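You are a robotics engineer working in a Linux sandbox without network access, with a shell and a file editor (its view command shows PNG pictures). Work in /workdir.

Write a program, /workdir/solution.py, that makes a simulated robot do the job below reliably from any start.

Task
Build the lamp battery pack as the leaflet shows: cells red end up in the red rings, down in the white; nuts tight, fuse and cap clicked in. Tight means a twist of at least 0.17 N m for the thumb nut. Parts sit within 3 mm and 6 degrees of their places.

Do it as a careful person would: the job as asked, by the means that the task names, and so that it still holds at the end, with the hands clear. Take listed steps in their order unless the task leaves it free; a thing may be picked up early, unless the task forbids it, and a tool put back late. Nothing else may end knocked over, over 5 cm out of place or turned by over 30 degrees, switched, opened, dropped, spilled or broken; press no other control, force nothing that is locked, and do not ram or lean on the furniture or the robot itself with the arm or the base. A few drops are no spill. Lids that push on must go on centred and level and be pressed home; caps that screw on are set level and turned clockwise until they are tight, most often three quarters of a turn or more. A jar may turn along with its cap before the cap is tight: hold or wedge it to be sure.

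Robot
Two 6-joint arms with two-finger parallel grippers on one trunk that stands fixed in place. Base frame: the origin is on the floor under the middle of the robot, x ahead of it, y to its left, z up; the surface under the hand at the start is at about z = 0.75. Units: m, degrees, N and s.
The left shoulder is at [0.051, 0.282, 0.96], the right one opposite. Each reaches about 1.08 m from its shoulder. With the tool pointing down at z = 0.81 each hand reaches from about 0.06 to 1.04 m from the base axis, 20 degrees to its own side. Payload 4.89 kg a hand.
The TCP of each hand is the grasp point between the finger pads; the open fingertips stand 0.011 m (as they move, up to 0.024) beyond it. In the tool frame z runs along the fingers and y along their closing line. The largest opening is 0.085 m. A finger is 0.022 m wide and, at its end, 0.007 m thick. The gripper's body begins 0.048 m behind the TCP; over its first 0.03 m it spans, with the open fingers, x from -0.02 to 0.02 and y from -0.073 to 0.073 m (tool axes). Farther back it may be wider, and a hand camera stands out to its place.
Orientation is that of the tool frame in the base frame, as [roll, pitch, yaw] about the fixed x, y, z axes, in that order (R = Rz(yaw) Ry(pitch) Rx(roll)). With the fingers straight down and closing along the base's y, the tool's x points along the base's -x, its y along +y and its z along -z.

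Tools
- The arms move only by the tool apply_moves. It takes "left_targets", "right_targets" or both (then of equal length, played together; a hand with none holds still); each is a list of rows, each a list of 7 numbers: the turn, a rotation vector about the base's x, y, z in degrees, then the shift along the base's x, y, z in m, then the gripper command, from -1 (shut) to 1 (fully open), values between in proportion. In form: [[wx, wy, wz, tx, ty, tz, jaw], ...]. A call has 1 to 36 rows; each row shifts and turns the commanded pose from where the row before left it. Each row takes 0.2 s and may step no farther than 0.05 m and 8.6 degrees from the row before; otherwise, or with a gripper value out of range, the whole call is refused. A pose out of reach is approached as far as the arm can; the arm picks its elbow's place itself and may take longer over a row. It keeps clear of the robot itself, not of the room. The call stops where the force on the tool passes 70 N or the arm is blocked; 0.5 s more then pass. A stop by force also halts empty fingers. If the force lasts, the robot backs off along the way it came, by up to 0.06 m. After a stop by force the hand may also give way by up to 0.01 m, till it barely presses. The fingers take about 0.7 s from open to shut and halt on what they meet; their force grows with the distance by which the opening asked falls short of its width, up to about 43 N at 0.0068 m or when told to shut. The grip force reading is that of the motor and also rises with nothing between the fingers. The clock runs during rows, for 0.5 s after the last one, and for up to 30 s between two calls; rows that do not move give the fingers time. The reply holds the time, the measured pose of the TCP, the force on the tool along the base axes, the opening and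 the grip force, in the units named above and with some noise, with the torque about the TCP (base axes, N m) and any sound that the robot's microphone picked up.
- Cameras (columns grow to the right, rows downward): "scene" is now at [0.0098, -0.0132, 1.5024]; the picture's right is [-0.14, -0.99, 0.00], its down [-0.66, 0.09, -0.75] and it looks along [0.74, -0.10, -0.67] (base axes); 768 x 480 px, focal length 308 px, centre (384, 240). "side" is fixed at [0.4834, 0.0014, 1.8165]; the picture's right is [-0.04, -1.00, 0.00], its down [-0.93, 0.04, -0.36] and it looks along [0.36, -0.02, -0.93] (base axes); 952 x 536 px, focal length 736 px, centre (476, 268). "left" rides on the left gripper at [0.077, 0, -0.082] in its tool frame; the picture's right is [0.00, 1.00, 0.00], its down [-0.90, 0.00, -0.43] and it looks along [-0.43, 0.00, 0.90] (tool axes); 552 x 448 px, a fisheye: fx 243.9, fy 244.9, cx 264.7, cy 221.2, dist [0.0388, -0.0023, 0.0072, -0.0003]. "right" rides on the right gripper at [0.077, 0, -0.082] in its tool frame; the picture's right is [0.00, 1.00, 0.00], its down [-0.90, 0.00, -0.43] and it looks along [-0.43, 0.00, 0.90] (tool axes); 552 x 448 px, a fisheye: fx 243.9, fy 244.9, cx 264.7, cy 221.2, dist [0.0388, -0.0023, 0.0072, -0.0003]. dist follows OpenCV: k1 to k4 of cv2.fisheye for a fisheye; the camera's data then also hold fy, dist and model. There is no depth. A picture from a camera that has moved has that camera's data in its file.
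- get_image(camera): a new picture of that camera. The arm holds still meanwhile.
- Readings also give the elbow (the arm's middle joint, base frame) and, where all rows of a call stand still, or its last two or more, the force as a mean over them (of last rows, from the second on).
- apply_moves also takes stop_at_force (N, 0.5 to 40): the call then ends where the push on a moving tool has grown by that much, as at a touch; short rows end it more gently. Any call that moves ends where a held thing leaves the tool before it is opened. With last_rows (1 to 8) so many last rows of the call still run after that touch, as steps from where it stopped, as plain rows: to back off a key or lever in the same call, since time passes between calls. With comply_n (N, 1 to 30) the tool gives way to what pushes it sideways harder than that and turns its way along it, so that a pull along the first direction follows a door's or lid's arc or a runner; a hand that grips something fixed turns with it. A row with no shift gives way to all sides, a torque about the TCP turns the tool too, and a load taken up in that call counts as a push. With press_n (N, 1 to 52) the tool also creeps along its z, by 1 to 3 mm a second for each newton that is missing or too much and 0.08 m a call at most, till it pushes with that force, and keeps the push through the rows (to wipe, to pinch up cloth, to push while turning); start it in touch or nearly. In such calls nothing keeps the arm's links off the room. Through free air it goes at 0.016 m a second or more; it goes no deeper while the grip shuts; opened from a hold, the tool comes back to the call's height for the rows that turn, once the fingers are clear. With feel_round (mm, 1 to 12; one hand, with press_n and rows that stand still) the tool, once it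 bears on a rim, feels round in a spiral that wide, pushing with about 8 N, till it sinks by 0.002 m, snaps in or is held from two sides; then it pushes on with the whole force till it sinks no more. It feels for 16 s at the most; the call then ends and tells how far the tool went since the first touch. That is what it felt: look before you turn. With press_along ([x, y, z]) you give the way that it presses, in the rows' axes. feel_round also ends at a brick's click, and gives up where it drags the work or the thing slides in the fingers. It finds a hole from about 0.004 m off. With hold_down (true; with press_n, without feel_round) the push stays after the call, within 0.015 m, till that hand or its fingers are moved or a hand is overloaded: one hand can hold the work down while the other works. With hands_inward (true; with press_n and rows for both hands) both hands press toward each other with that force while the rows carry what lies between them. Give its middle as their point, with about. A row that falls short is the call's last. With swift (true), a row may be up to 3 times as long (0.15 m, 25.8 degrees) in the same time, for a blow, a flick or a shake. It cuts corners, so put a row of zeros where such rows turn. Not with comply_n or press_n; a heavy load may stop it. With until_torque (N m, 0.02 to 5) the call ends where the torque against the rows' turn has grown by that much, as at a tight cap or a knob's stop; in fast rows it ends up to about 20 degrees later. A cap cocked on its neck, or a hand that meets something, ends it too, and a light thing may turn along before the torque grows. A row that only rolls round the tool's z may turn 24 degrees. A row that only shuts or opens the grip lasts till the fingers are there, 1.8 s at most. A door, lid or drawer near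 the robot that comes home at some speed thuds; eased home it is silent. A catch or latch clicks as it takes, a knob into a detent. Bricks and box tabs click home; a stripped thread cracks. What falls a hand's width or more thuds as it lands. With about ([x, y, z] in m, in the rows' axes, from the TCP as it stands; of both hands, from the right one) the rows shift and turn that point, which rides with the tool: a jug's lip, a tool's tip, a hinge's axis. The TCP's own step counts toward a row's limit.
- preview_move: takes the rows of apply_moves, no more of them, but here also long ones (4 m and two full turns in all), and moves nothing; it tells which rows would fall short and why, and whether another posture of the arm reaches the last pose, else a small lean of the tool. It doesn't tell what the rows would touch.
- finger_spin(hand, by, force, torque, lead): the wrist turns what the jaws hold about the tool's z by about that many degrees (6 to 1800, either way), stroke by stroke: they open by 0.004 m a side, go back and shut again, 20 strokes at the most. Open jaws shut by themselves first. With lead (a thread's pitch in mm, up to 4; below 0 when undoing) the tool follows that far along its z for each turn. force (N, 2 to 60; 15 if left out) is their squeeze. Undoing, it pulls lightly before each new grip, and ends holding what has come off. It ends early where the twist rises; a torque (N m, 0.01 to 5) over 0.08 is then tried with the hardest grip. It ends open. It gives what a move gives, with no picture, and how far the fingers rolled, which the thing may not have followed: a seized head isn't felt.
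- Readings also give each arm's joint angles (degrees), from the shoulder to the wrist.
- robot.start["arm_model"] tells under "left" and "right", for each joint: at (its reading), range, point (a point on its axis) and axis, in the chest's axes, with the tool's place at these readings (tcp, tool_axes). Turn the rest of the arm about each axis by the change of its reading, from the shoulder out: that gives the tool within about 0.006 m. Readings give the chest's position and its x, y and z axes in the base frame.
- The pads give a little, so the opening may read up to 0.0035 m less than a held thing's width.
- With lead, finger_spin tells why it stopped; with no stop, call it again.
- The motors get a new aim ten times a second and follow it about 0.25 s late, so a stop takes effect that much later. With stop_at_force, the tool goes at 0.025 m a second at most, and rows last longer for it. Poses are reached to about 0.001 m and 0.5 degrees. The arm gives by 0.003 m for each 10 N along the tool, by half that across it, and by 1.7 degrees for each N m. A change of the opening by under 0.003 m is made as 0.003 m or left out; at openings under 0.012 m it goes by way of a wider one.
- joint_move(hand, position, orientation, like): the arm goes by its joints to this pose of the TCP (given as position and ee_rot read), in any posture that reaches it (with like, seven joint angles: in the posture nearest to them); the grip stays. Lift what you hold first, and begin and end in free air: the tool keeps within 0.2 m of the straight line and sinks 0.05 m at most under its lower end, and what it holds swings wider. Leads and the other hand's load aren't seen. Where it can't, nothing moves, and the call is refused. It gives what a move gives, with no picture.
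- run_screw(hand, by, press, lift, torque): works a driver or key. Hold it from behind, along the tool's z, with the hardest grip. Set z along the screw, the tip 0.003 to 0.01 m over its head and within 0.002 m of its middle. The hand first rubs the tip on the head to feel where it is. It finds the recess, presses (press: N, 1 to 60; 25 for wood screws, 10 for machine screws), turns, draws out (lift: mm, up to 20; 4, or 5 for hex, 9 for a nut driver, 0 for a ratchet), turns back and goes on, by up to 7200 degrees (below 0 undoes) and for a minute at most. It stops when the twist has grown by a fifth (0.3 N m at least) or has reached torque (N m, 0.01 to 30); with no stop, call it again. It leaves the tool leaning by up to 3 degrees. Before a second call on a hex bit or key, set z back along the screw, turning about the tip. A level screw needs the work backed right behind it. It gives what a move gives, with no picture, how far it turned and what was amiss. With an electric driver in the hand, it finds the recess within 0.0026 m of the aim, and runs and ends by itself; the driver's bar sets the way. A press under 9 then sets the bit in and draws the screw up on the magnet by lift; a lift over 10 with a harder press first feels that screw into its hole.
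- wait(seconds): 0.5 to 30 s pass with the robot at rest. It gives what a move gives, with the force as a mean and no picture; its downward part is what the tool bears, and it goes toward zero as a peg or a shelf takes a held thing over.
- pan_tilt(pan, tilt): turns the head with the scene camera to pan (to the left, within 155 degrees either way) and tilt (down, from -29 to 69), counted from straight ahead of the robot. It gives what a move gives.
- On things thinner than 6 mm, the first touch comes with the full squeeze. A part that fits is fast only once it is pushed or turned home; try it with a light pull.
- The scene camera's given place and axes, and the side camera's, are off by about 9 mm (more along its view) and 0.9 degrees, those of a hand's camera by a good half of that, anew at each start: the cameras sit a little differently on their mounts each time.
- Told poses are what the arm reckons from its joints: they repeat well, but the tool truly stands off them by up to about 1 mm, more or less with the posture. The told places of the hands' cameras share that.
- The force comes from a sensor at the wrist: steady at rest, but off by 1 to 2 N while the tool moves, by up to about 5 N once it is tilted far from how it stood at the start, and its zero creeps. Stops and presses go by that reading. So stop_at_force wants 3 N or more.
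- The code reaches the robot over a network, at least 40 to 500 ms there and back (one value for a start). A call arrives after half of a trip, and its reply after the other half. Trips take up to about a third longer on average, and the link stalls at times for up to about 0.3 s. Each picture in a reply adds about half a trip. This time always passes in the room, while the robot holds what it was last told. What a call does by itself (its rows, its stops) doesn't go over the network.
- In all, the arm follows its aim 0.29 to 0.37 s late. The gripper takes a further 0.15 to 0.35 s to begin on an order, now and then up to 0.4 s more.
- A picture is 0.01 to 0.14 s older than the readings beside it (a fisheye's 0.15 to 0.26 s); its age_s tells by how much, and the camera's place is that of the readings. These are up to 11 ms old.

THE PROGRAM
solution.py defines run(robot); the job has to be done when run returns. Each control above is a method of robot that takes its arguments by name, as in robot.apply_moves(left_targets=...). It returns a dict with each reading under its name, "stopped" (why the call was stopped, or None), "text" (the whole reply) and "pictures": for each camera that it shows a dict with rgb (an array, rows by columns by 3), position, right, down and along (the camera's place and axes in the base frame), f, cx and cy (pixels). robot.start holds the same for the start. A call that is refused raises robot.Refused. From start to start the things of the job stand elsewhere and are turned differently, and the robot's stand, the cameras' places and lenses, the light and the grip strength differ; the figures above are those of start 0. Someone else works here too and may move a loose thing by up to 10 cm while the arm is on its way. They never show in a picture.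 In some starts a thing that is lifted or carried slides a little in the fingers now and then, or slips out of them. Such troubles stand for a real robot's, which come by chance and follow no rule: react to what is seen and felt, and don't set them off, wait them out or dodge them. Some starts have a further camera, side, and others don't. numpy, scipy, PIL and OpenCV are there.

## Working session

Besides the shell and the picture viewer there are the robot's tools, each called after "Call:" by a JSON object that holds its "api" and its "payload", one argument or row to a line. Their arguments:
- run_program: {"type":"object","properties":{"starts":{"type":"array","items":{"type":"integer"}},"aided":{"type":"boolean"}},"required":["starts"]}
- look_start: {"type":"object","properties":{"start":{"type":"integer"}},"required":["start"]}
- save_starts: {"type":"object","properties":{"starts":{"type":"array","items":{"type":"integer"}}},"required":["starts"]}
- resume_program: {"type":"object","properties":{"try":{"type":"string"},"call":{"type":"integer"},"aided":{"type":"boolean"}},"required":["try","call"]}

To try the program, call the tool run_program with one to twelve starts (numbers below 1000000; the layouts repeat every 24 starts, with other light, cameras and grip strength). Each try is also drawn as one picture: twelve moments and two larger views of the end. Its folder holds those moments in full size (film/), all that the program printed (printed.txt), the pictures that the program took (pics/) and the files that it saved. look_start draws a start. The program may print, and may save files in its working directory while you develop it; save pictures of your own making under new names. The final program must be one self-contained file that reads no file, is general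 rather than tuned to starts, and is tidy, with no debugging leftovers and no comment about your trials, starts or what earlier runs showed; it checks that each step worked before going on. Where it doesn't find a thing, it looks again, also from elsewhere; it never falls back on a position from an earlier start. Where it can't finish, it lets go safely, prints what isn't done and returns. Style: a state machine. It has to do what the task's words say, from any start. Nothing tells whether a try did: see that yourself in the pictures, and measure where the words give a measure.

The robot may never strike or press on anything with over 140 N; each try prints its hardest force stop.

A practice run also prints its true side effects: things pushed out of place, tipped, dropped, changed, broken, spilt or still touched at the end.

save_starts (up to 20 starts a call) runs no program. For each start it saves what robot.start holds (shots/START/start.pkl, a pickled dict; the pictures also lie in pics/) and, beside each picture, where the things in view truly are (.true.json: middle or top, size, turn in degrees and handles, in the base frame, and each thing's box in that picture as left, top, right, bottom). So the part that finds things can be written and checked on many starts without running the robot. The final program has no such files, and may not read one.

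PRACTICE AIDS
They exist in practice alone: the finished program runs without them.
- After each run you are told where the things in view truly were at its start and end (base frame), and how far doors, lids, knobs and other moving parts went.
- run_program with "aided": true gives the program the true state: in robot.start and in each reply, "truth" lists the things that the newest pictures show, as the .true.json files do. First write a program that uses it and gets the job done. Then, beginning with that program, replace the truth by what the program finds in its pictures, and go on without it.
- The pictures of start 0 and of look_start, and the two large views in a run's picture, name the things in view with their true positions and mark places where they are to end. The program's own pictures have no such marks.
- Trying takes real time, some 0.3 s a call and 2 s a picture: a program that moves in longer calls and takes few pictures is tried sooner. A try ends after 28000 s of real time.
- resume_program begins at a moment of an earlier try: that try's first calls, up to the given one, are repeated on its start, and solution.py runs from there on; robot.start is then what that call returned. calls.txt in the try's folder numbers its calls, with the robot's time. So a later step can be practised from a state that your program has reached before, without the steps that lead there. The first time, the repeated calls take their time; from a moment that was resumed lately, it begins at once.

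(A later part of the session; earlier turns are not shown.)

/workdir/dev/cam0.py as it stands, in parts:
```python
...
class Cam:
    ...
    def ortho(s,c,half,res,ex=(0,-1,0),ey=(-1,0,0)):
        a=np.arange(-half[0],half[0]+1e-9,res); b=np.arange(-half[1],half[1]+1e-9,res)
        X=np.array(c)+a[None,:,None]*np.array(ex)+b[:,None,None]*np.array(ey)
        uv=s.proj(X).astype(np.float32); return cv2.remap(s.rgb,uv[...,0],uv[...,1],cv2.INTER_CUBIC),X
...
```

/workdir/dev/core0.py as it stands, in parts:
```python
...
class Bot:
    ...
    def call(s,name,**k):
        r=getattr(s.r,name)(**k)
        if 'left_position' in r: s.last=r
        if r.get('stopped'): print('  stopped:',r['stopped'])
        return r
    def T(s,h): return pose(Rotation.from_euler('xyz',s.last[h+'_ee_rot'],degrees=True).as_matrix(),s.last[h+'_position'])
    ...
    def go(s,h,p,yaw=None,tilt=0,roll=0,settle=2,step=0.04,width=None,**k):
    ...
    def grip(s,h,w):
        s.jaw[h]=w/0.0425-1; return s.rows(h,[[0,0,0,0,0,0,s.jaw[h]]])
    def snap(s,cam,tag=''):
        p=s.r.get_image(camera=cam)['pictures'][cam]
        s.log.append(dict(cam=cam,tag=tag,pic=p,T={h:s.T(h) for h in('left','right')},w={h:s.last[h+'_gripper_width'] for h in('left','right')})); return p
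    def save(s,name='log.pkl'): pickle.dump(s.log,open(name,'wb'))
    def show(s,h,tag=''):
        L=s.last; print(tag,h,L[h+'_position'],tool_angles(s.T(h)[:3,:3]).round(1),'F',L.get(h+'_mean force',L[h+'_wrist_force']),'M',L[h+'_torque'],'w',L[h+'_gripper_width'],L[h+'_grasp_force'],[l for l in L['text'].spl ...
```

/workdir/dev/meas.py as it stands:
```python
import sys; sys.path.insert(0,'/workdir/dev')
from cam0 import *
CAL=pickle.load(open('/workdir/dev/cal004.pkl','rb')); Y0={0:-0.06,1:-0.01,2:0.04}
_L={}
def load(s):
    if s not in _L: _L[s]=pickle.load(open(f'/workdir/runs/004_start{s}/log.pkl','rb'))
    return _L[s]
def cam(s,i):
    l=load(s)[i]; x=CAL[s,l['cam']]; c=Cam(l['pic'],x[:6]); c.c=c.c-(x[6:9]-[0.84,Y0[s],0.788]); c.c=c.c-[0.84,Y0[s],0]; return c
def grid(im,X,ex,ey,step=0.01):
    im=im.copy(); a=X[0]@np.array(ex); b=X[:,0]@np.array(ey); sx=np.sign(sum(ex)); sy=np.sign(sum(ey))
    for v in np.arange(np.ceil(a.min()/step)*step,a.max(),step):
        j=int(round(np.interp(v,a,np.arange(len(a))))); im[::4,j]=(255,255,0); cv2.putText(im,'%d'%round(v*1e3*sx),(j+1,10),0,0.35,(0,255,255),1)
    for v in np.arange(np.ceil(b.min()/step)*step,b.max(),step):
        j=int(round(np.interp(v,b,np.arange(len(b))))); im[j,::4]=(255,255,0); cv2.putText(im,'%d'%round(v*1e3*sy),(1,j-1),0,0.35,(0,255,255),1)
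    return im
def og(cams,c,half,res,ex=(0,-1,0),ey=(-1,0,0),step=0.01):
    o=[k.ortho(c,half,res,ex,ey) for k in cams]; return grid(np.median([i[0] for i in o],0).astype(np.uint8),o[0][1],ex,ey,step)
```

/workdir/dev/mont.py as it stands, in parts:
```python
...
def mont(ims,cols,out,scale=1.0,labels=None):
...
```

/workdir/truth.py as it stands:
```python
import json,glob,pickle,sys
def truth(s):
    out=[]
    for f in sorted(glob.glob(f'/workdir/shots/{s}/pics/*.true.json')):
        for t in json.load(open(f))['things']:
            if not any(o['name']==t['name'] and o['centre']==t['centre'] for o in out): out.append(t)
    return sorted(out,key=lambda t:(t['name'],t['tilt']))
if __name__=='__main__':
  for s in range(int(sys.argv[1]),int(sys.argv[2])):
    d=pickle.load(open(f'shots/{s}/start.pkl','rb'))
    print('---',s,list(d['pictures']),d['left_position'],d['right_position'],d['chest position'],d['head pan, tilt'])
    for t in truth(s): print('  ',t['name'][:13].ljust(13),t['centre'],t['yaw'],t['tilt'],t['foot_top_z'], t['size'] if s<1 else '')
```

View /tmp/a.png

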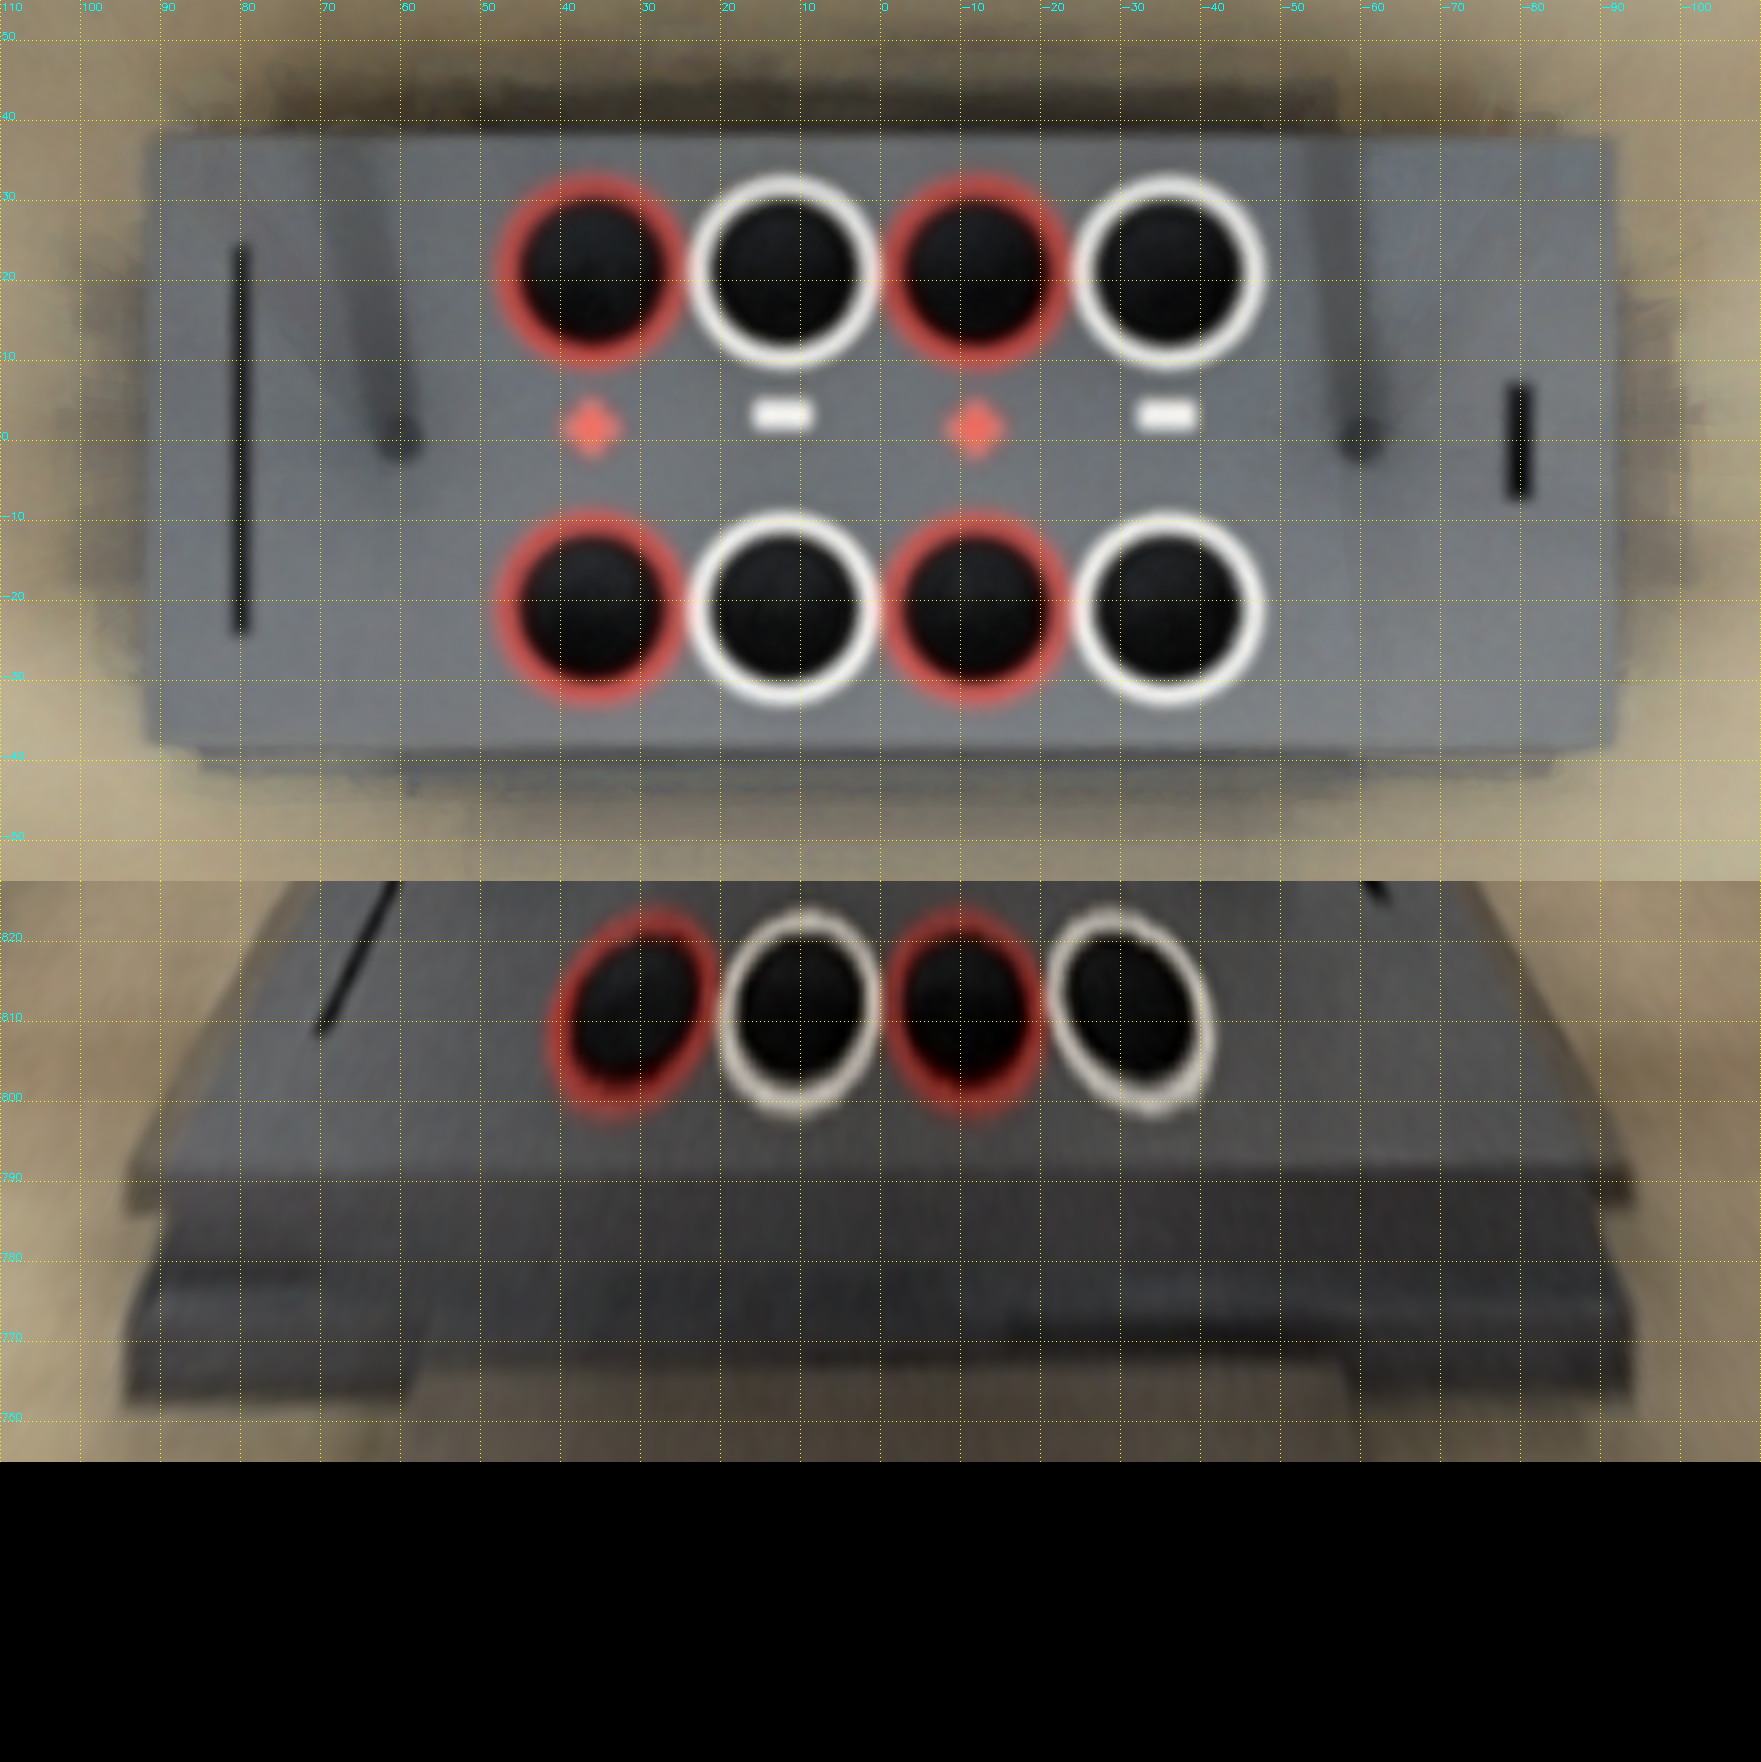

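```bash
cd /workdir; cat > /tmp/c.py <<'E'
import sys; sys.path.insert(0,'/workdir/dev')
from meas import *
r=0.00025
ims=[og([cam(1,24)],[-0.09,0.28,0.778],(0.115,0.036),r),
 og([cam(1,25)],[-0.09,0.28,0.778],(0.115,0.036),r),
 og([cam(1,26)],[-0.09,0.28,0.778],(0.115,0.036),r),
 og([cam(1,25)],[-0.105,0.28,0.785],(0.115,0.036),r,ey=(0,0,-1)),
 og([cam(1,32)],[-0.09,-0.25,0.775],(0.115,0.036),r),
 og([cam(1,33)],[-0.09,-0.25,0.775],(0.115,0.036),r),
 og([cam(1,28)],[0.045,0.26,0.780],(0.115,0.056),r),
 og([cam(1,24)],[0.045,0.26,0.780],(0.115,0.056),r),
 ]
mont(ims[:6],2,'/tmp/a.png'); a=cv2.imread('/tmp/a.png'); mont(ims[6:],2,'/tmp/b.png'); cv2.imwrite('/tmp/a.png',np.vstack([a,cv2.imread('/tmp/b.png')]))
E
python3 /tmp/c.py
```

```text
(no output)
```

View /tmp/a.png

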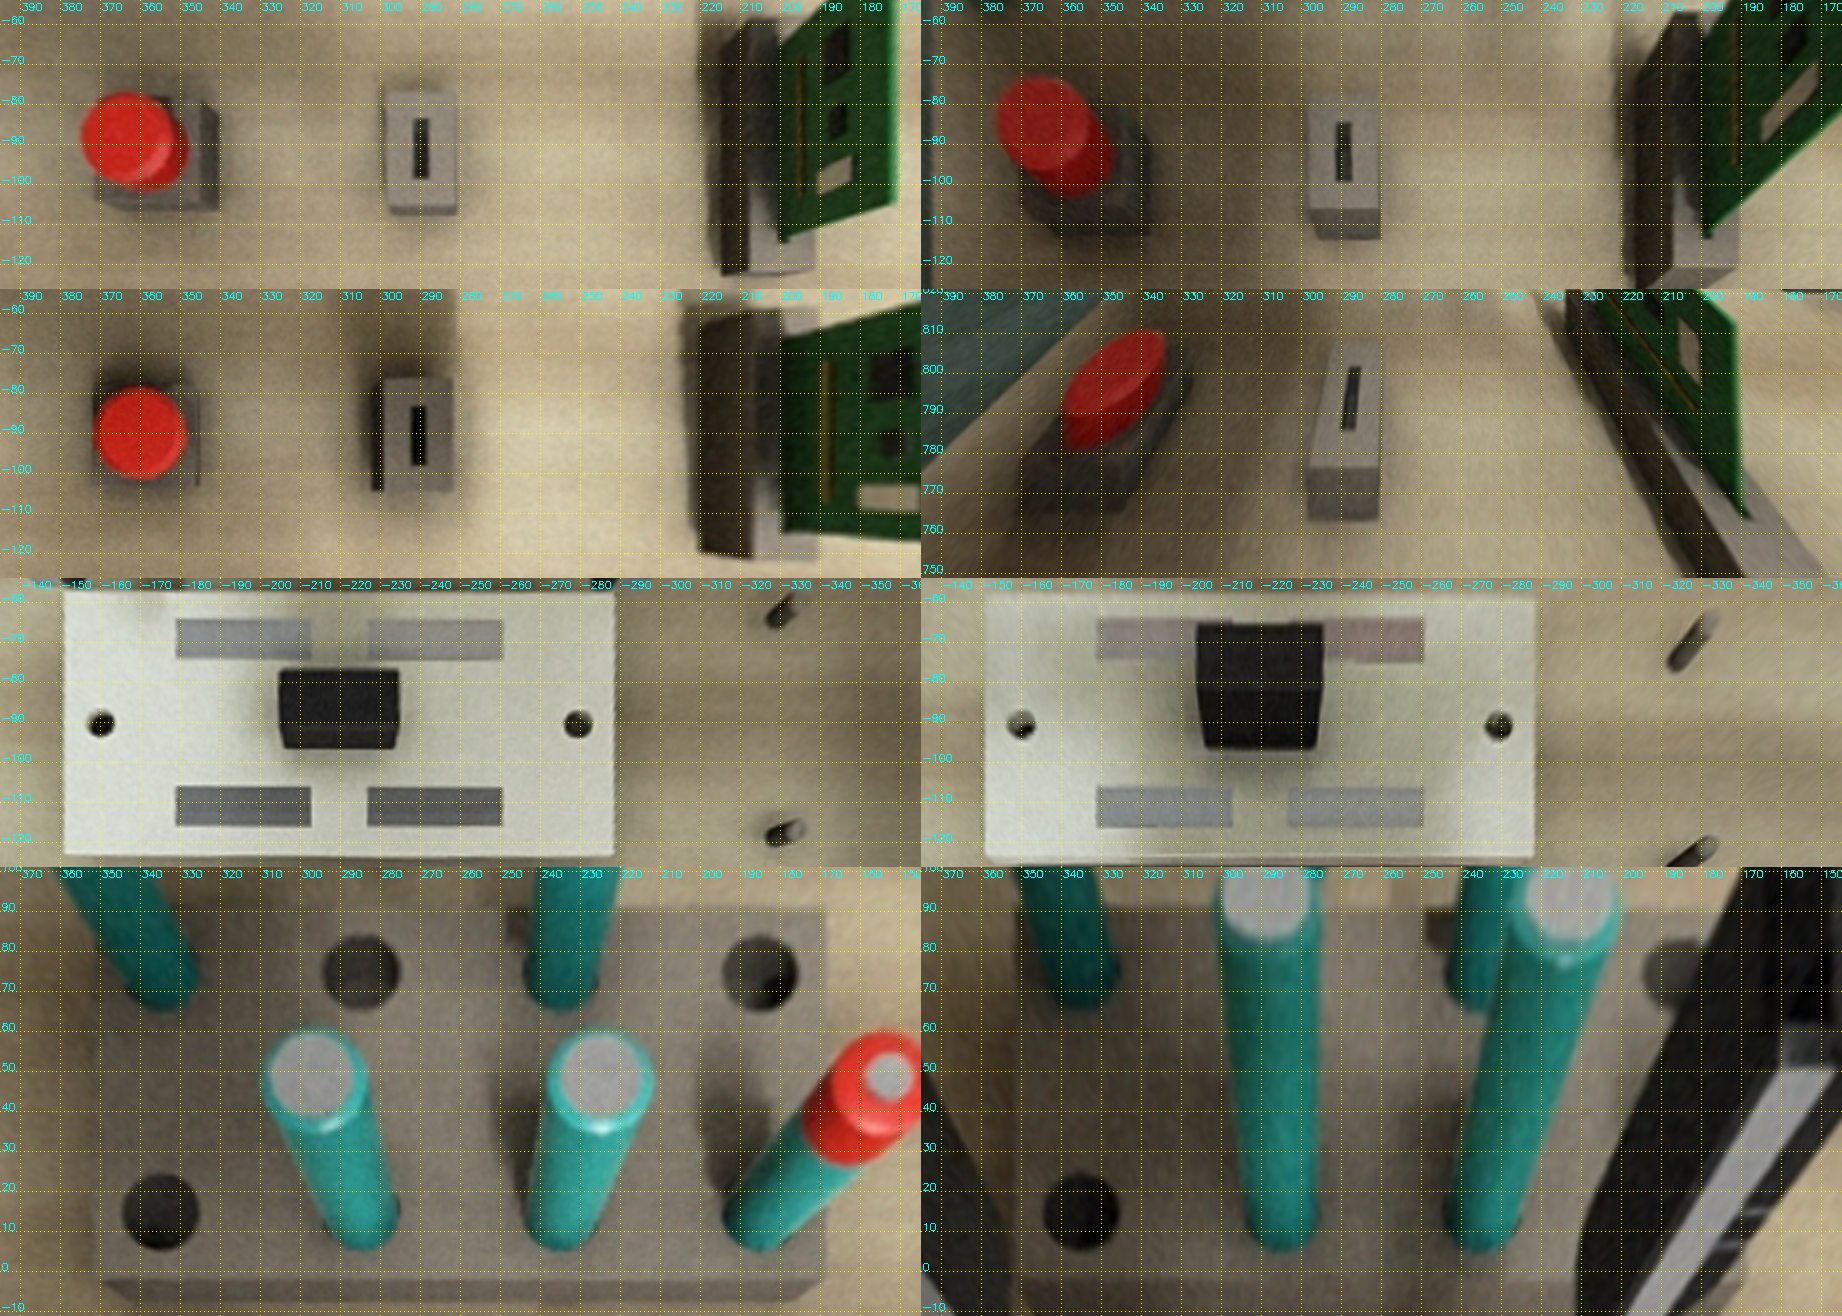

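```bash
cd /workdir; cat > /tmp/c.py <<'E'
import sys; sys.path.insert(0,'/workdir/dev'); sys.path.insert(0,'/workdir')
from meas import *
from truth import truth
rows=[];ims=[];lab=[]
for s in range(40):
    d=pickle.load(open(f'shots/{s}/start.pkl','rb')); y0=[t for t in truth(s) if t['name']=='contact plate'][0]['centre'][1]+0.22
    for h,sg in(('left',1),('right',-1)):
        c=Cam(d['pictures'][h]); 
        w=np.median(c.ortho([0.70,y0+sg*0.25,0.762],(0.1,0.01),0.002)[0].reshape(-1,3),0); t=np.median(c.ortho([0.58,y0+sg*0.25,0.75],(0.1,0.04),0.002)[0].reshape(-1,3),0)
        rows.append((s,h,w,t))
W=np.array([r[2] for r in rows]);T=np.array([r[3] for r in rows])
for n,A in(('wood',W),('table',T)):
    print(n,'G',np.percentile(A[:,1],[0,10,50,90,100]),'R/G',np.percentile(A[:,0]/A[:,1],[0,10,50,90,100]),'B/G',np.percentile(A[:,2]/A[:,1],[0,10,50,90,100]))
k=W[:,2]/W[:,0]; o=list(np.argsort(k)[[0,1,2,-3,-2,-1]])+list(np.argsort(W[:,1])[[0,1,2,-3,-2,-1]])
for i in o:
    s,h=rows[i][:2]; ims.append(pickle.load(open(f'shots/{s}/start.pkl','rb'))['pictures'][h]['rgb'][150:400]); lab.append(f'{s}{h}')
mont(ims,3,'/tmp/a.png',1.0,lab)
E
python3 /tmp/c.py
```

```text
wood G [112.  143.8 177.  208.  255. ] R/G [0.9844 1.0378 1.0745 1.1202 1.1857] B/G [0.7778 0.7894 0.83   0.8694 0.9961]
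table G [ 77.   96.  120.5 141.  210. ] R/G [0.7652 0.7887 0.8262 0.8526 0.898 ] B/G [0.8523 0.884  0.9143 0.9362 0.9589]
```

View /tmp/a.png

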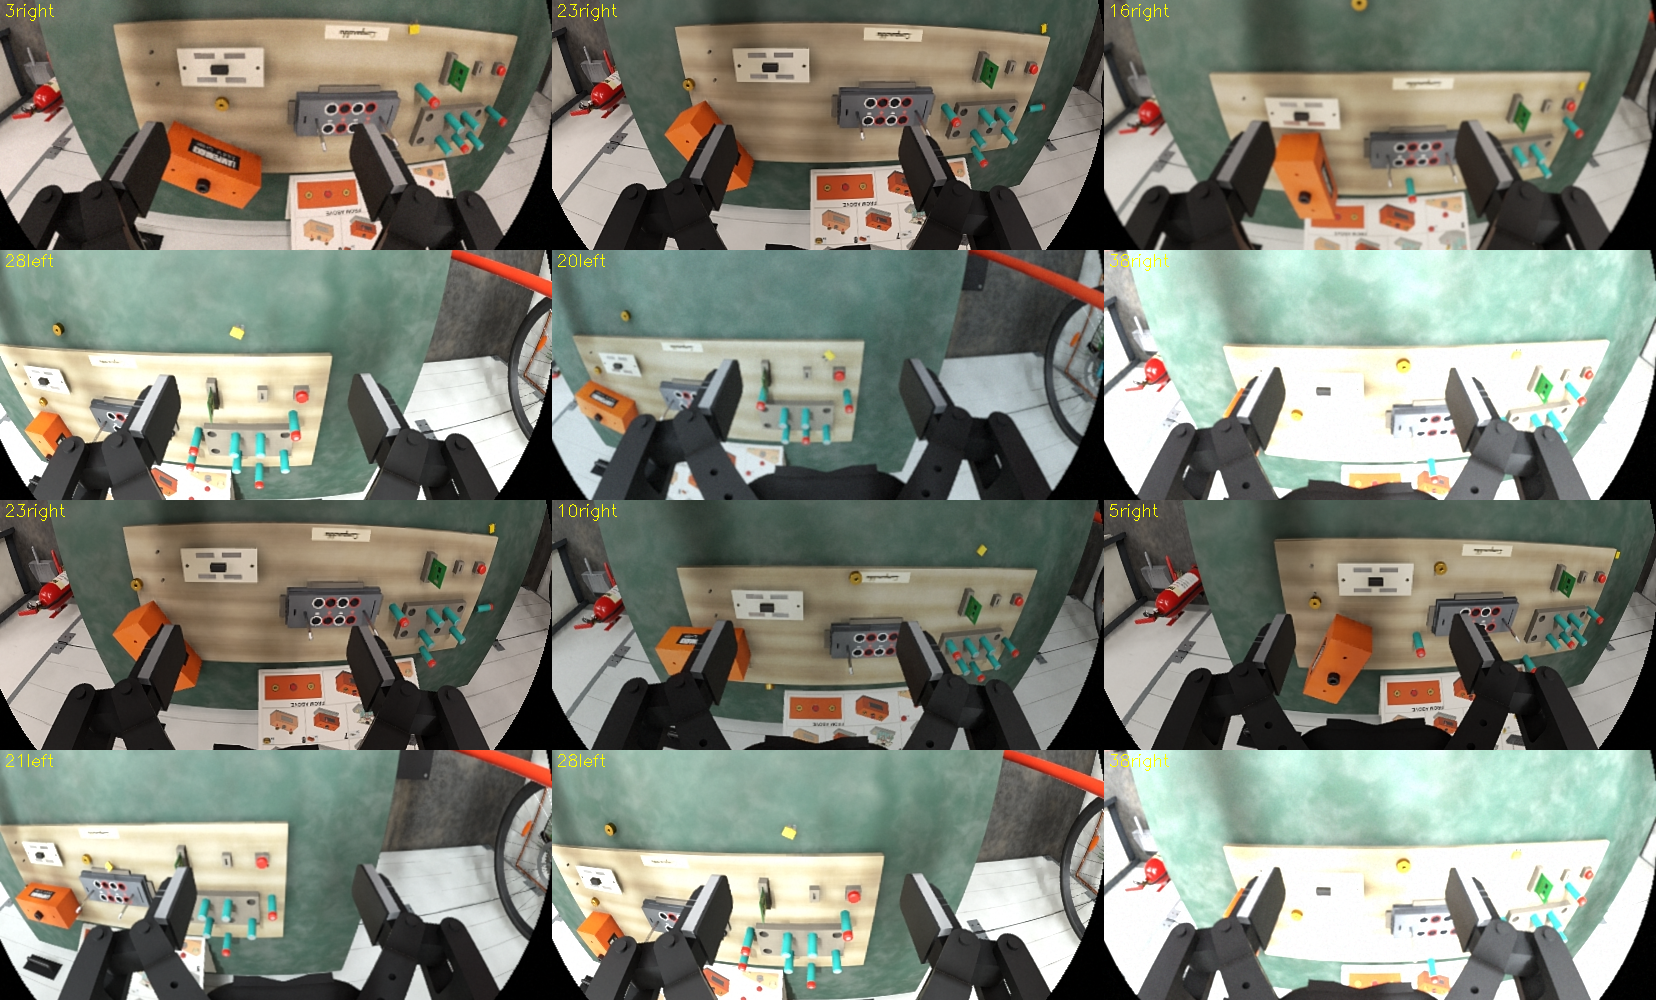

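```bash
cd /workdir; cat > dev/e2.py <<'E'
def run(robot):
    b=Bot(robot)
    y0=[t for t in robot.start['truth'] if t['name']=='contact plate'][0]['centre'][1]+0.22
    for i in range(3): b.snap('right','exp'); b.call('wait',seconds=1)
    b.go('left',[0.45,0.45,1.1],0)
    for p in ([0.8,y0-0.2,0.92],[0.78,y0-0.22,0.84],[0.8,y0-0.05,0.92]):
        b.go('right',p,0,0); b.snap('right','exp')
    b.go('right',[0.58,-0.1,0.92],0,0)
    b.go('right',[0.58,-0.0,0.90],-90,-89.0)
    b.go('left',[0.56,0.03,1.07],0,0,settle=3); 
    for w in (0.085,0.03,0.0):
        b.grip('right',w); b.call('wait',seconds=1); b.snap('left','hand')
    b.rows('right',[[0,15,0,0,0,0,-0.3]]*6+[[0,0,0,0,0,0,-0.3]]*3); b.snap('left','hand')
    b.show('right')
    b.save()
E
cat dev/core0.py dev/e2.py > solution.py
```

```text
(no output)
```

Call:
{"api": "run_program", "payload": {
  "starts": [2,38],
  "aided": true
}}

```text
start 2: the program ran to its end; ended at 37 s after 27 calls; force stops 0; side effects: none; picture: runs/005_start2/film.png
truly, at the start (base frame, m): battery cell middle [0.955, 0.063, 0.794], turned 77.0 degrees; battery cell middle [0.915, 0.275, 0.798], turned -90.0 degrees; battery cell middle [1.002, 0.303, 0.794], turned -126.0 degrees; battery cell middle [0.915, 0.375, 0.798], turned -90.0 degrees; battery cell middle [0.892, 0.199, 0.794], turned -114.0 degrees; battery cell middle [0.855, 0.275, 0.798], turned -90.0 degrees; battery cell middle [0.806, 0.446, 0.794], turned 90.0 degrees; battery cell middle [0.855, 0.325, 0.798], turned -90.0 degrees; circuit board middle [0.75, 0.241, 0.794], turned -90.0 degrees; contact plate middle [0.75, -0.18, 0.779], turned -90.0 degrees; pack cover middle [0.971, -0.273, 0.81], turned 163.0 degrees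; plug fuse middle [0.697, 0.045, 0.765], turned -23.0 degrees; thumb nut middle [0.752, -0.347, 0.768], turned 94.0 degrees; thumb nut middle [0.825, -0.211, 0.768], turned -24.0 degrees; socket cap middle [0.75, 0.4, 0.777], turned -90.0 degrees
truly, at the end (base frame, m): battery cell middle [0.955, 0.063, 0.794], turned 77.0 degrees; battery cell middle [0.915, 0.275, 0.798], turned -90.0 degrees; battery cell middle [1.002, 0.303, 0.794], turned -126.0 degrees; battery cell middle [0.915, 0.375, 0.798], turned -90.0 degrees; battery cell middle [0.892, 0.199, 0.794], turned -114.0 degrees; battery cell middle [0.855, 0.275, 0.798], turned -90.0 degrees; battery cell middle [0.806, 0.446, 0.794], turned 90.0 degrees; battery cell middle [0.855, 0.325, 0.798], turned -90.0 degrees; circuit board middle [0.75, 0.241, 0.794], turned -90.0 degrees; contact plate middle [0.75, -0.18, 0.779], turned -90.0 degrees; pack cover middle [0.971, -0.273, 0.81], turned 163.0 degrees; plug fuse middle [0.697, 0.045, 0.765], turned -23.0 degrees; thumb nut middle [0.752, -0.347, 0.768], turned 94.0 degrees; thumb nut middle [0.825, -0.211, 0.768], turned -24.0 degrees; socket cap middle [0.75, 0.4, 0.777], turned -90.0 degrees; cell holder middle [0.84, 0.04, 0.814], turned -90.0 degrees
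 right [0.581, -0.0043, 0.9005] [-175.    -0.4  -94.3] F [-2.36, -0.79, 2.16] M [-0.14, 0.01, -0.39] w 0.0301 0.1 []

start 38: the program ran to its end; ended at 42 s after 27 calls; force stops 0; side effects: none; picture: runs/005_start38/film.png
truly, at the start (base frame, m): battery cell middle [1.003, 0.002, 0.794], turned 176.0 degrees; battery cell middle [0.915, 0.225, 0.798], turned -90.0 degrees; battery cell middle [0.915, 0.275, 0.798], turned -90.0 degrees; battery cell middle [0.915, 0.325, 0.798], turned -90.0 degrees; battery cell middle [0.868, 0.149, 0.794], turned 18.0 degrees; battery cell middle [0.855, 0.225, 0.798], turned -90.0 degrees; battery cell middle [0.785, 0.308, 0.794], turned -42.0 degrees; battery cell middle [0.855, 0.275, 0.798], turned -90.0 degrees; circuit board middle [0.75, 0.191, 0.794], turned -90.0 degrees; contact plate middle [0.75, -0.23, 0.779], turned -90.0 degrees; pack cover middle [0.873, -0.417, 0.81], turned 152.0 degrees; plug fuse middle [0.688, 0.123, 0.765], turned 177.0 degrees; thumb nut middle [0.703, -0.092, 0.768], turned -102.0 degrees; thumb nut middle [0.831, -0.297, 0.768], turned -13.0 degrees; socket cap middle [0.75, 0.35, 0.777], turned -90.0 degrees; cell holder middle [0.84, -0.01, 0.814], turned -90.0 degrees
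truly, at the end (base frame, m): battery cell middle [1.003, 0.002, 0.794], turned 176.0 degrees; battery cell middle [0.915, 0.225, 0.798], turned -90.0 degrees; battery cell middle [0.915, 0.275, 0.798], turned -90.0 degrees; battery cell middle [0.915, 0.325, 0.798], turned -90.0 degrees; battery cell middle [0.868, 0.149, 0.794], turned 18.0 degrees; battery cell middle [0.855, 0.225, 0.798], turned -90.0 degrees; battery cell middle [0.785, 0.308, 0.794], turned -42.0 degrees; battery cell middle [0.855, 0.275, 0.798], turned -90.0 degrees; circuit board middle [0.75, 0.191, 0.794], turned -90.0 degrees; contact plate middle [0.75, -0.23, 0.779], turned -90.0 degrees; pack cover middle [0.873, -0.417, 0.81], turned 152.0 degrees; plug fuse middle [0.688, 0.123, 0.765], turned 177.0 degrees; thumb nut middle [0.703, -0.092, 0.768], turned -102.0 degrees; thumb nut middle [0.831, -0.297, 0.768], turned -13.0 degrees; socket cap middle [0.75, 0.35, 0.777], turned -90.0 degrees; cell holder middle [0.84, -0.01, 0.814], turned -90.0 degrees
 right [0.5808, -0.0046, 0.9008] [-174.8   -0.4  -94.4] F [-6.92, 1.64, 0.07] M [0.24, 0.05, -1.11] w 0.0299 0.0 []
```

```bash
cd /workdir; cat > /tmp/c.py <<'E'
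import sys; sys.path.insert(0,'/workdir/dev'); sys.path.insert(0,'/workdir')
from meas import *
L=pickle.load(open('runs/005_start38/log.pkl','rb'))
mont([l['pic']['rgb'] for l in L[:6]],6,'/tmp/b.png',0.58)
L=pickle.load(open('runs/005_start2/log.pkl','rb'))
ims=[]
for k,l in enumerate(L[6:]):
    c=Cam(l['pic'],CAL[2,'left'][:6]); T=l['T']['right']; c.c=T[:3,:3].T@(c.c-T[:3,3]); c.R=T[:3,:3].T@c.R; print(c.c,l['w'])
    ims.append(og([c],[0,0,-0.07],(0.12,0.11),0.00025,ex=(0,0,1),ey=(0,1,0) if abs(c.c[0])>abs(c.c[1]) else (1,0,0),step=0.02))
mont([(255*(i/255.)**0.6).astype(np.uint8) for i in ims[1::2]],2,'/tmp/a.png')
a=cv2.imread('/tmp/a.png');b=cv2.imread('/tmp/b.png');w=min(a.shape[1],b.shape[1]);cv2.imwrite('/tmp/a.png',np.vstack([a[:,:w],b[:,:w]]))
E
python3 /tmp/c.py
```

```text
[ 0.2506 -0.0941  0.0148] {'left': 0.0851, 'right': 0.0851}
[ 0.2506 -0.094   0.015 ] {'left': 0.0851, 'right': 0.0296}
[ 0.2506 -0.094   0.015 ] {'left': 0.0851, 'right': 0.0}
[-0.0918 -0.2457  0.0567] {'left': 0.0851, 'right': 0.0301}
```

View /tmp/a.png

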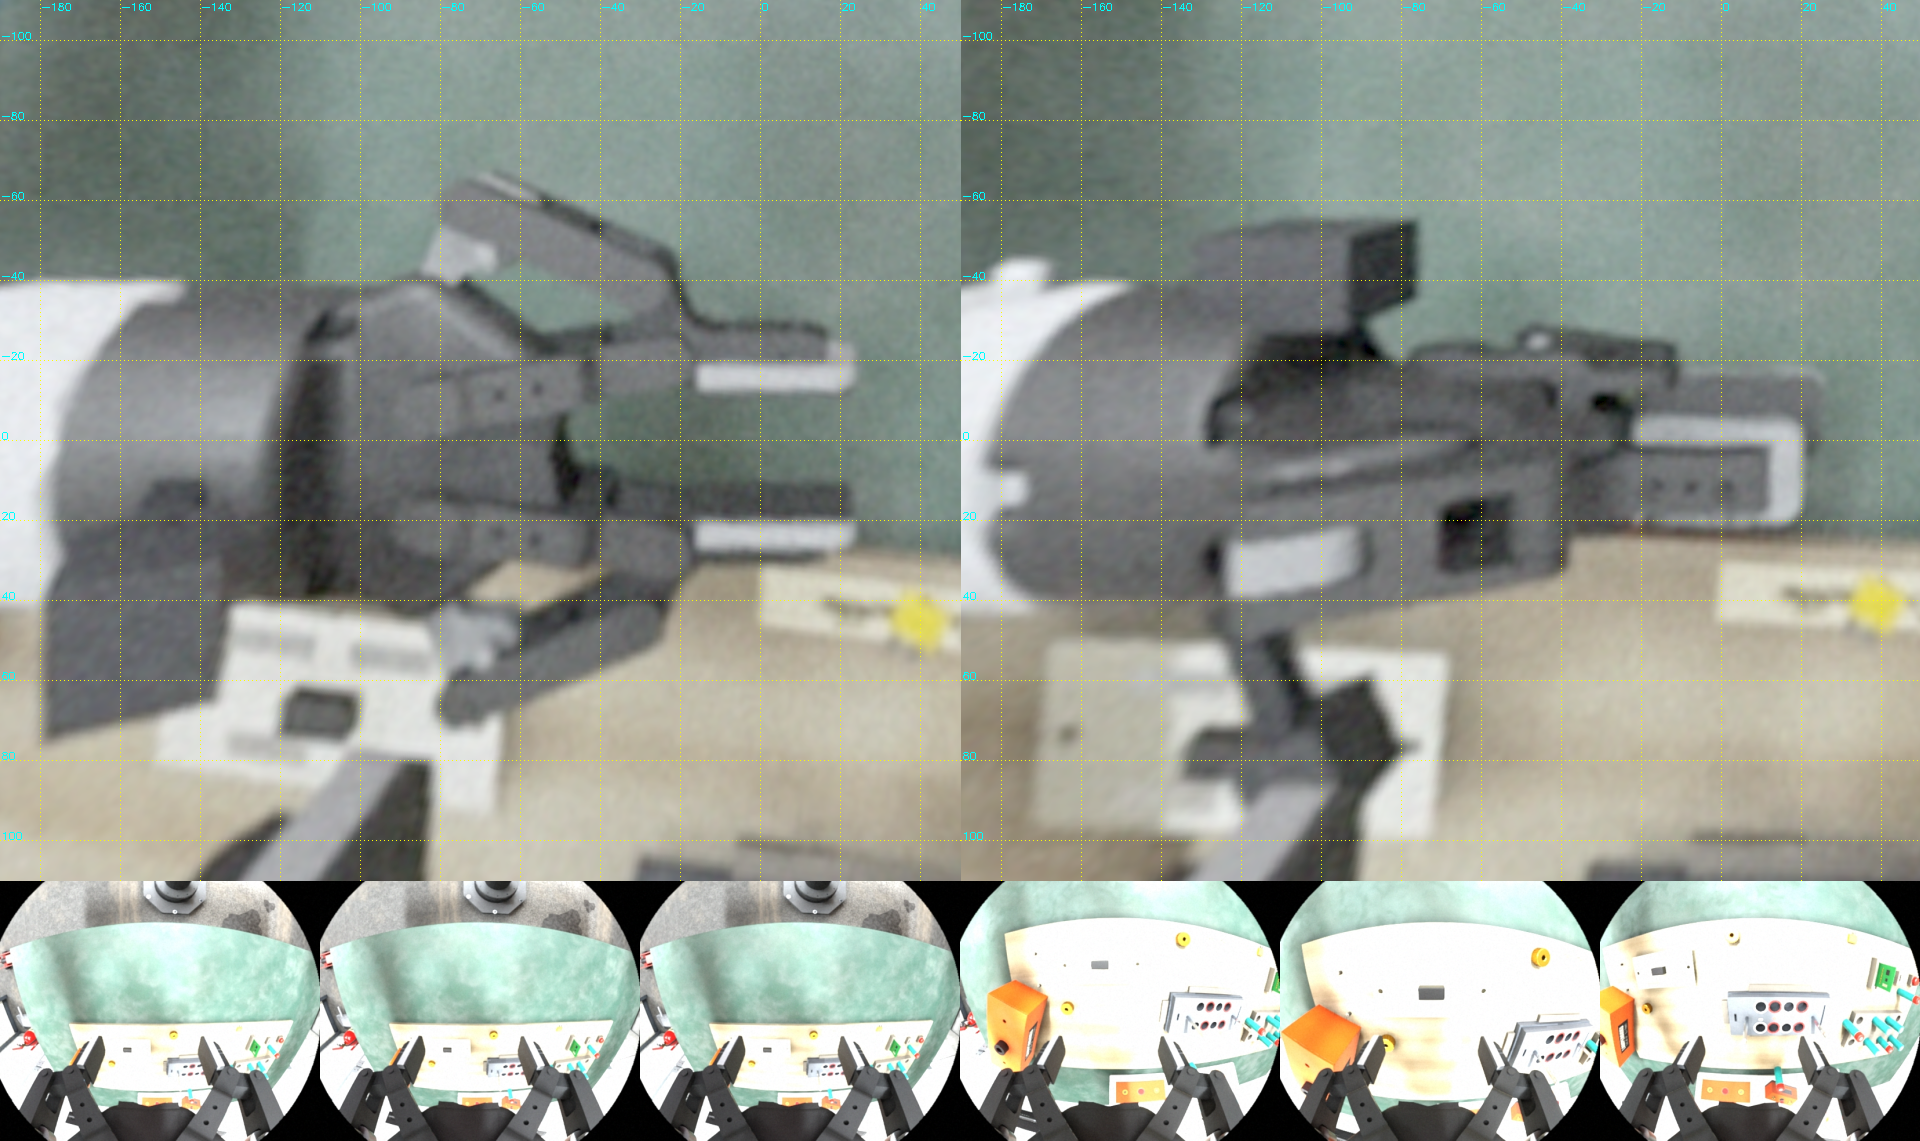

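Call:
{"api": "save_starts", "payload": {
  "starts": [40,41,42,43,44,45,46,47,48,49,50,51,52,53,54,55,56,57,58,59]
}}

```text
shots/40: start.pkl, pics/000_scene.true.json, pics/000_right.true.json, pics/000_left.true.json, pics/000_side.true.json
shots/41: start.pkl, pics/000_scene.true.json, pics/000_right.true.json, pics/000_left.true.json, pics/000_side.true.json
shots/42: start.pkl, pics/000_scene.true.json, pics/000_right.true.json, pics/000_left.true.json, pics/000_side.true.json
shots/43: start.pkl, pics/000_scene.true.json, pics/000_right.true.json, pics/000_left.true.json, pics/000_side.true.json
shots/44: start.pkl, pics/000_scene.true.json, pics/000_right.true.json, pics/000_left.true.json, pics/000_side.true.json
shots/45: start.pkl, pics/000_scene.true.json, pics/000_right.true.json, pics/000_left.true.json, pics/000_side.true.json
shots/46: start.pkl, pics/000_scene.true.json, pics/000_right.true.json, pics/000_left.true.json, pics/000_side.true.json
shots/47: start.pkl, pics/000_scene.true.json, pics/000_right.true.json, pics/000_left.true.json, pics/000_side.true.json
shots/48: start.pkl, pics/000_scene.true.json, pics/000_right.true.json, pics/000_left.true.json, pics/000_side.true.json
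shots/49: start.pkl, pics/000_scene.true.json, pics/000_right.true.json, pics/000_left.true.json, pics/000_side.true.json
shots/50: start.pkl, pics/000_scene.true.json, pics/000_right.true.json, pics/000_left.true.json, pics/000_side.true.json
shots/51: start.pkl, pics/000_scene.true.json, pics/000_right.true.json, pics/000_left.true.json, pics/000_side.true.json
shots/52: start.pkl, pics/000_scene.true.json, pics/000_right.true.json, pics/000_left.true.json, pics/000_side.true.json
shots/53: start.pkl, pics/000_scene.true.json, pics/000_right.true.json, pics/000_left.true.json, pics/000_side.true.json
shots/54: start.pkl, pics/000_scene.true.json, pics/000_right.true.json, pics/000_left.true.json, pics/000_side.true.json
shots/55: start.pkl, pics/000_scene.true.json, pics/000_right.true.json, pics/000_left.true.json, pics/000_side.true.json
shots/56: start.pkl, pics/000_scene.true.json, pics/000_right.true.json, pics/000_left.true.json, pics/000_side.true.json
shots/57: start.pkl, pics/000_scene.true.json, pics/000_right.true.json, pics/000_left.true.json, pics/000_side.true.json
shots/58: start.pkl, pics/000_scene.true.json, pics/000_right.true.json, pics/000_left.true.json, pics/000_side.true.json
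shots/59: start.pkl, pics/000_scene.true.json, pics/000_right.true.json, pics/000_left.true.json, pics/000_side.true.json
```

Call:
{"api": "save_starts", "payload": {
  "starts": [60,61,62,63,64,65,66,67,68,69,70,71,72,73,74,75,76,77,78,79]
}}

```text
shots/60: start.pkl, pics/000_scene.true.json, pics/000_right.true.json, pics/000_left.true.json, pics/000_side.true.json
shots/61: start.pkl, pics/000_scene.true.json, pics/000_right.true.json, pics/000_left.true.json, pics/000_side.true.json
shots/62: start.pkl, pics/000_scene.true.json, pics/000_right.true.json, pics/000_left.true.json, pics/000_side.true.json
shots/63: start.pkl, pics/000_scene.true.json, pics/000_right.true.json, pics/000_left.true.json, pics/000_side.true.json
shots/64: start.pkl, pics/000_scene.true.json, pics/000_right.true.json, pics/000_left.true.json, pics/000_side.true.json
shots/65: start.pkl, pics/000_scene.true.json, pics/000_right.true.json, pics/000_left.true.json, pics/000_side.true.json
shots/66: start.pkl, pics/000_scene.true.json, pics/000_right.true.json, pics/000_left.true.json, pics/000_side.true.json
shots/67: start.pkl, pics/000_scene.true.json, pics/000_right.true.json, pics/000_left.true.json, pics/000_side.true.json
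shots/68: start.pkl, pics/000_scene.true.json, pics/000_right.true.json, pics/000_left.true.json, pics/000_side.true.json
shots/69: start.pkl, pics/000_scene.true.json, pics/000_right.true.json, pics/000_left.true.json, pics/000_side.true.json
shots/70: start.pkl, pics/000_scene.true.json, pics/000_right.true.json, pics/000_left.true.json, pics/000_side.true.json
shots/71: start.pkl, pics/000_scene.true.json, pics/000_right.true.json, pics/000_left.true.json, pics/000_side.true.json
shots/72: start.pkl, pics/000_scene.true.json, pics/000_right.true.json, pics/000_left.true.json, pics/000_side.true.json
shots/73: start.pkl, pics/000_scene.true.json, pics/000_right.true.json, pics/000_left.true.json, pics/000_side.true.json
shots/74: start.pkl, pics/000_scene.true.json, pics/000_right.true.json, pics/000_left.true.json, pics/000_side.true.json
shots/75: start.pkl, pics/000_scene.true.json, pics/000_right.true.json, pics/000_left.true.json, pics/000_side.true.json
shots/76: start.pkl, pics/000_scene.true.json, pics/000_right.true.json, pics/000_left.true.json, pics/000_side.true.json
shots/77: start.pkl, pics/000_scene.true.json, pics/000_right.true.json, pics/000_left.true.json, pics/000_side.true.json
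shots/78: start.pkl, pics/000_scene.true.json, pics/000_right.true.json, pics/000_left.true.json, pics/000_side.true.json
shots/79: start.pkl, pics/000_scene.true.json, pics/000_right.true.json, pics/000_left.true.json, pics/000_side.true.json
```

```bash
cd /workdir; cat > /tmp/c.py <<'E'
import sys; sys.path.insert(0,'/workdir/dev'); sys.path.insert(0,'/workdir')
from meas import *
from truth import truth
rows=[];ims=[];lab=[]
for s in range(80):
    d=pickle.load(open(f'shots/{s}/start.pkl','rb')); y0=[t for t in truth(s) if t['name']=='contact plate'][0]['centre'][1]+0.22
    if 'side' not in d['pictures']: print('no side',s)
    for h,sg in(('left',1),('right',-1)):
        c=Cam(d['pictures'][h]); 
        o=c.ortho([0.58,y0+sg*0.25,0.75],(0.1,0.04),0.002)[0]
        w=np.median(c.ortho([0.70,y0+sg*0.25,0.762],(0.1,0.01),0.002)[0].reshape(-1,3),0); t=np.median(o.reshape(-1,3),0)
        g=c.rgb[80:140,200:330,1].astype(np.float32); n=(g-cv2.blur(g,(3,3))).std()
        rows.append((s,h,w,t,n))
W=np.array([r[2] for r in rows]);T=np.array([r[3] for r in rows]);N=np.array([r[4] for r in rows])
print([(rows[i][0],rows[i][1][0],int(W[i,1])) for i in np.argsort(W[:,1])[list(range(6))+list(range(-14,0))]])
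print('noise',np.percentile(N,[0,10,50,90,100]),[(rows[i][0],rows[i][1][0]) for i in np.argsort(N)[-5:]])
k=T[:,2]/T[:,0]; print([(rows[i][0],rows[i][1][0],round(k[i],2)) for i in np.argsort(k)[[0,1,2,-3,-2,-1]]])
o=list(np.argsort(W[:,1])[[0,-2,-3]])+list(np.argsort(k)[[0,-1]])+list(np.argsort(N)[-1:])
for i in o:
    s,h=rows[i][:2]; ims.append(pickle.load(open(f'shots/{s}/start.pkl','rb'))['pictures'][h]['rgb'][150:400]); lab.append(f'{s}{h}')
mont(ims,3,'/tmp/a.png',1.0,lab)
# leaflet and table from the side camera
ims=[]
for s in (0,3,11,12):
    d=pickle.load(open(f'shots/{s}/start.pkl','rb')); y0=[t for t in truth(s) if t['name']=='contact plate'][0]['centre'][1]+0.22
    p=d['pictures']['side']; a=np.arange(0.8,-0.8,-0.002); b=np.arange(1.3,0.3,-0.002); X=np.stack(np.broadcast_arrays(b[:,None],a[None]+y0,0.75),-1)
    v=X-p['position']; u=(v@p['right']/(v@p['along'])*p['f']+p['cx']).astype(np.float32); w=(v@p['down']/(v@p['along'])*p['f']+p['cy']).astype(np.float32)
    ims.append(grid(cv2.remap(p['rgb'],u,w,1),X-[0,y0,0],(0,-1,0),(-1,0,0),0.1))
mont(ims,2,'/tmp/b.png')
a=cv2.imread('/tmp/a.png');b=cv2.imread('/tmp/b.png');w=min(a.shape[1],b.shape[1]);cv2.imwrite('/tmp/a.png',np.vstack([a[:,:w],b[:,:w]]))
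E
python3 /tmp/c.py
```

```text
[(23, 'r', 112), (10, 'r', 127), (5, 'r', 128), (60, 'r', 133), (45, 'r', 134), (9, 'r', 136), (77, 'l', 211), (65, 'l', 211), (64, 'l', 218), (34, 'l', 222), (19, 'l', 223), (41, 'l', 226), (75, 'l', 226), (72, 'l', 226), (79, 'l', 226), (14, 'l', 228), (21, 'l', 236), (46, 'l', 247), (28, 'l', 254), (38, 'r', 255)]
noise [0.5599 0.6741 1.2682 2.2497 4.3345] [(26, 'l'), (54, 'l'), (75, 'l'), (59, 'l'), (75, 'r')]
[(3, 'r', np.float64(0.95)), (16, 'r', np.float64(1.0)), (51, 'l', np.float64(1.0)), (20, 'l', np.float64(1.25)), (72, 'r', np.float64(1.29)), (79, 'r', np.float64(1.29))]
```

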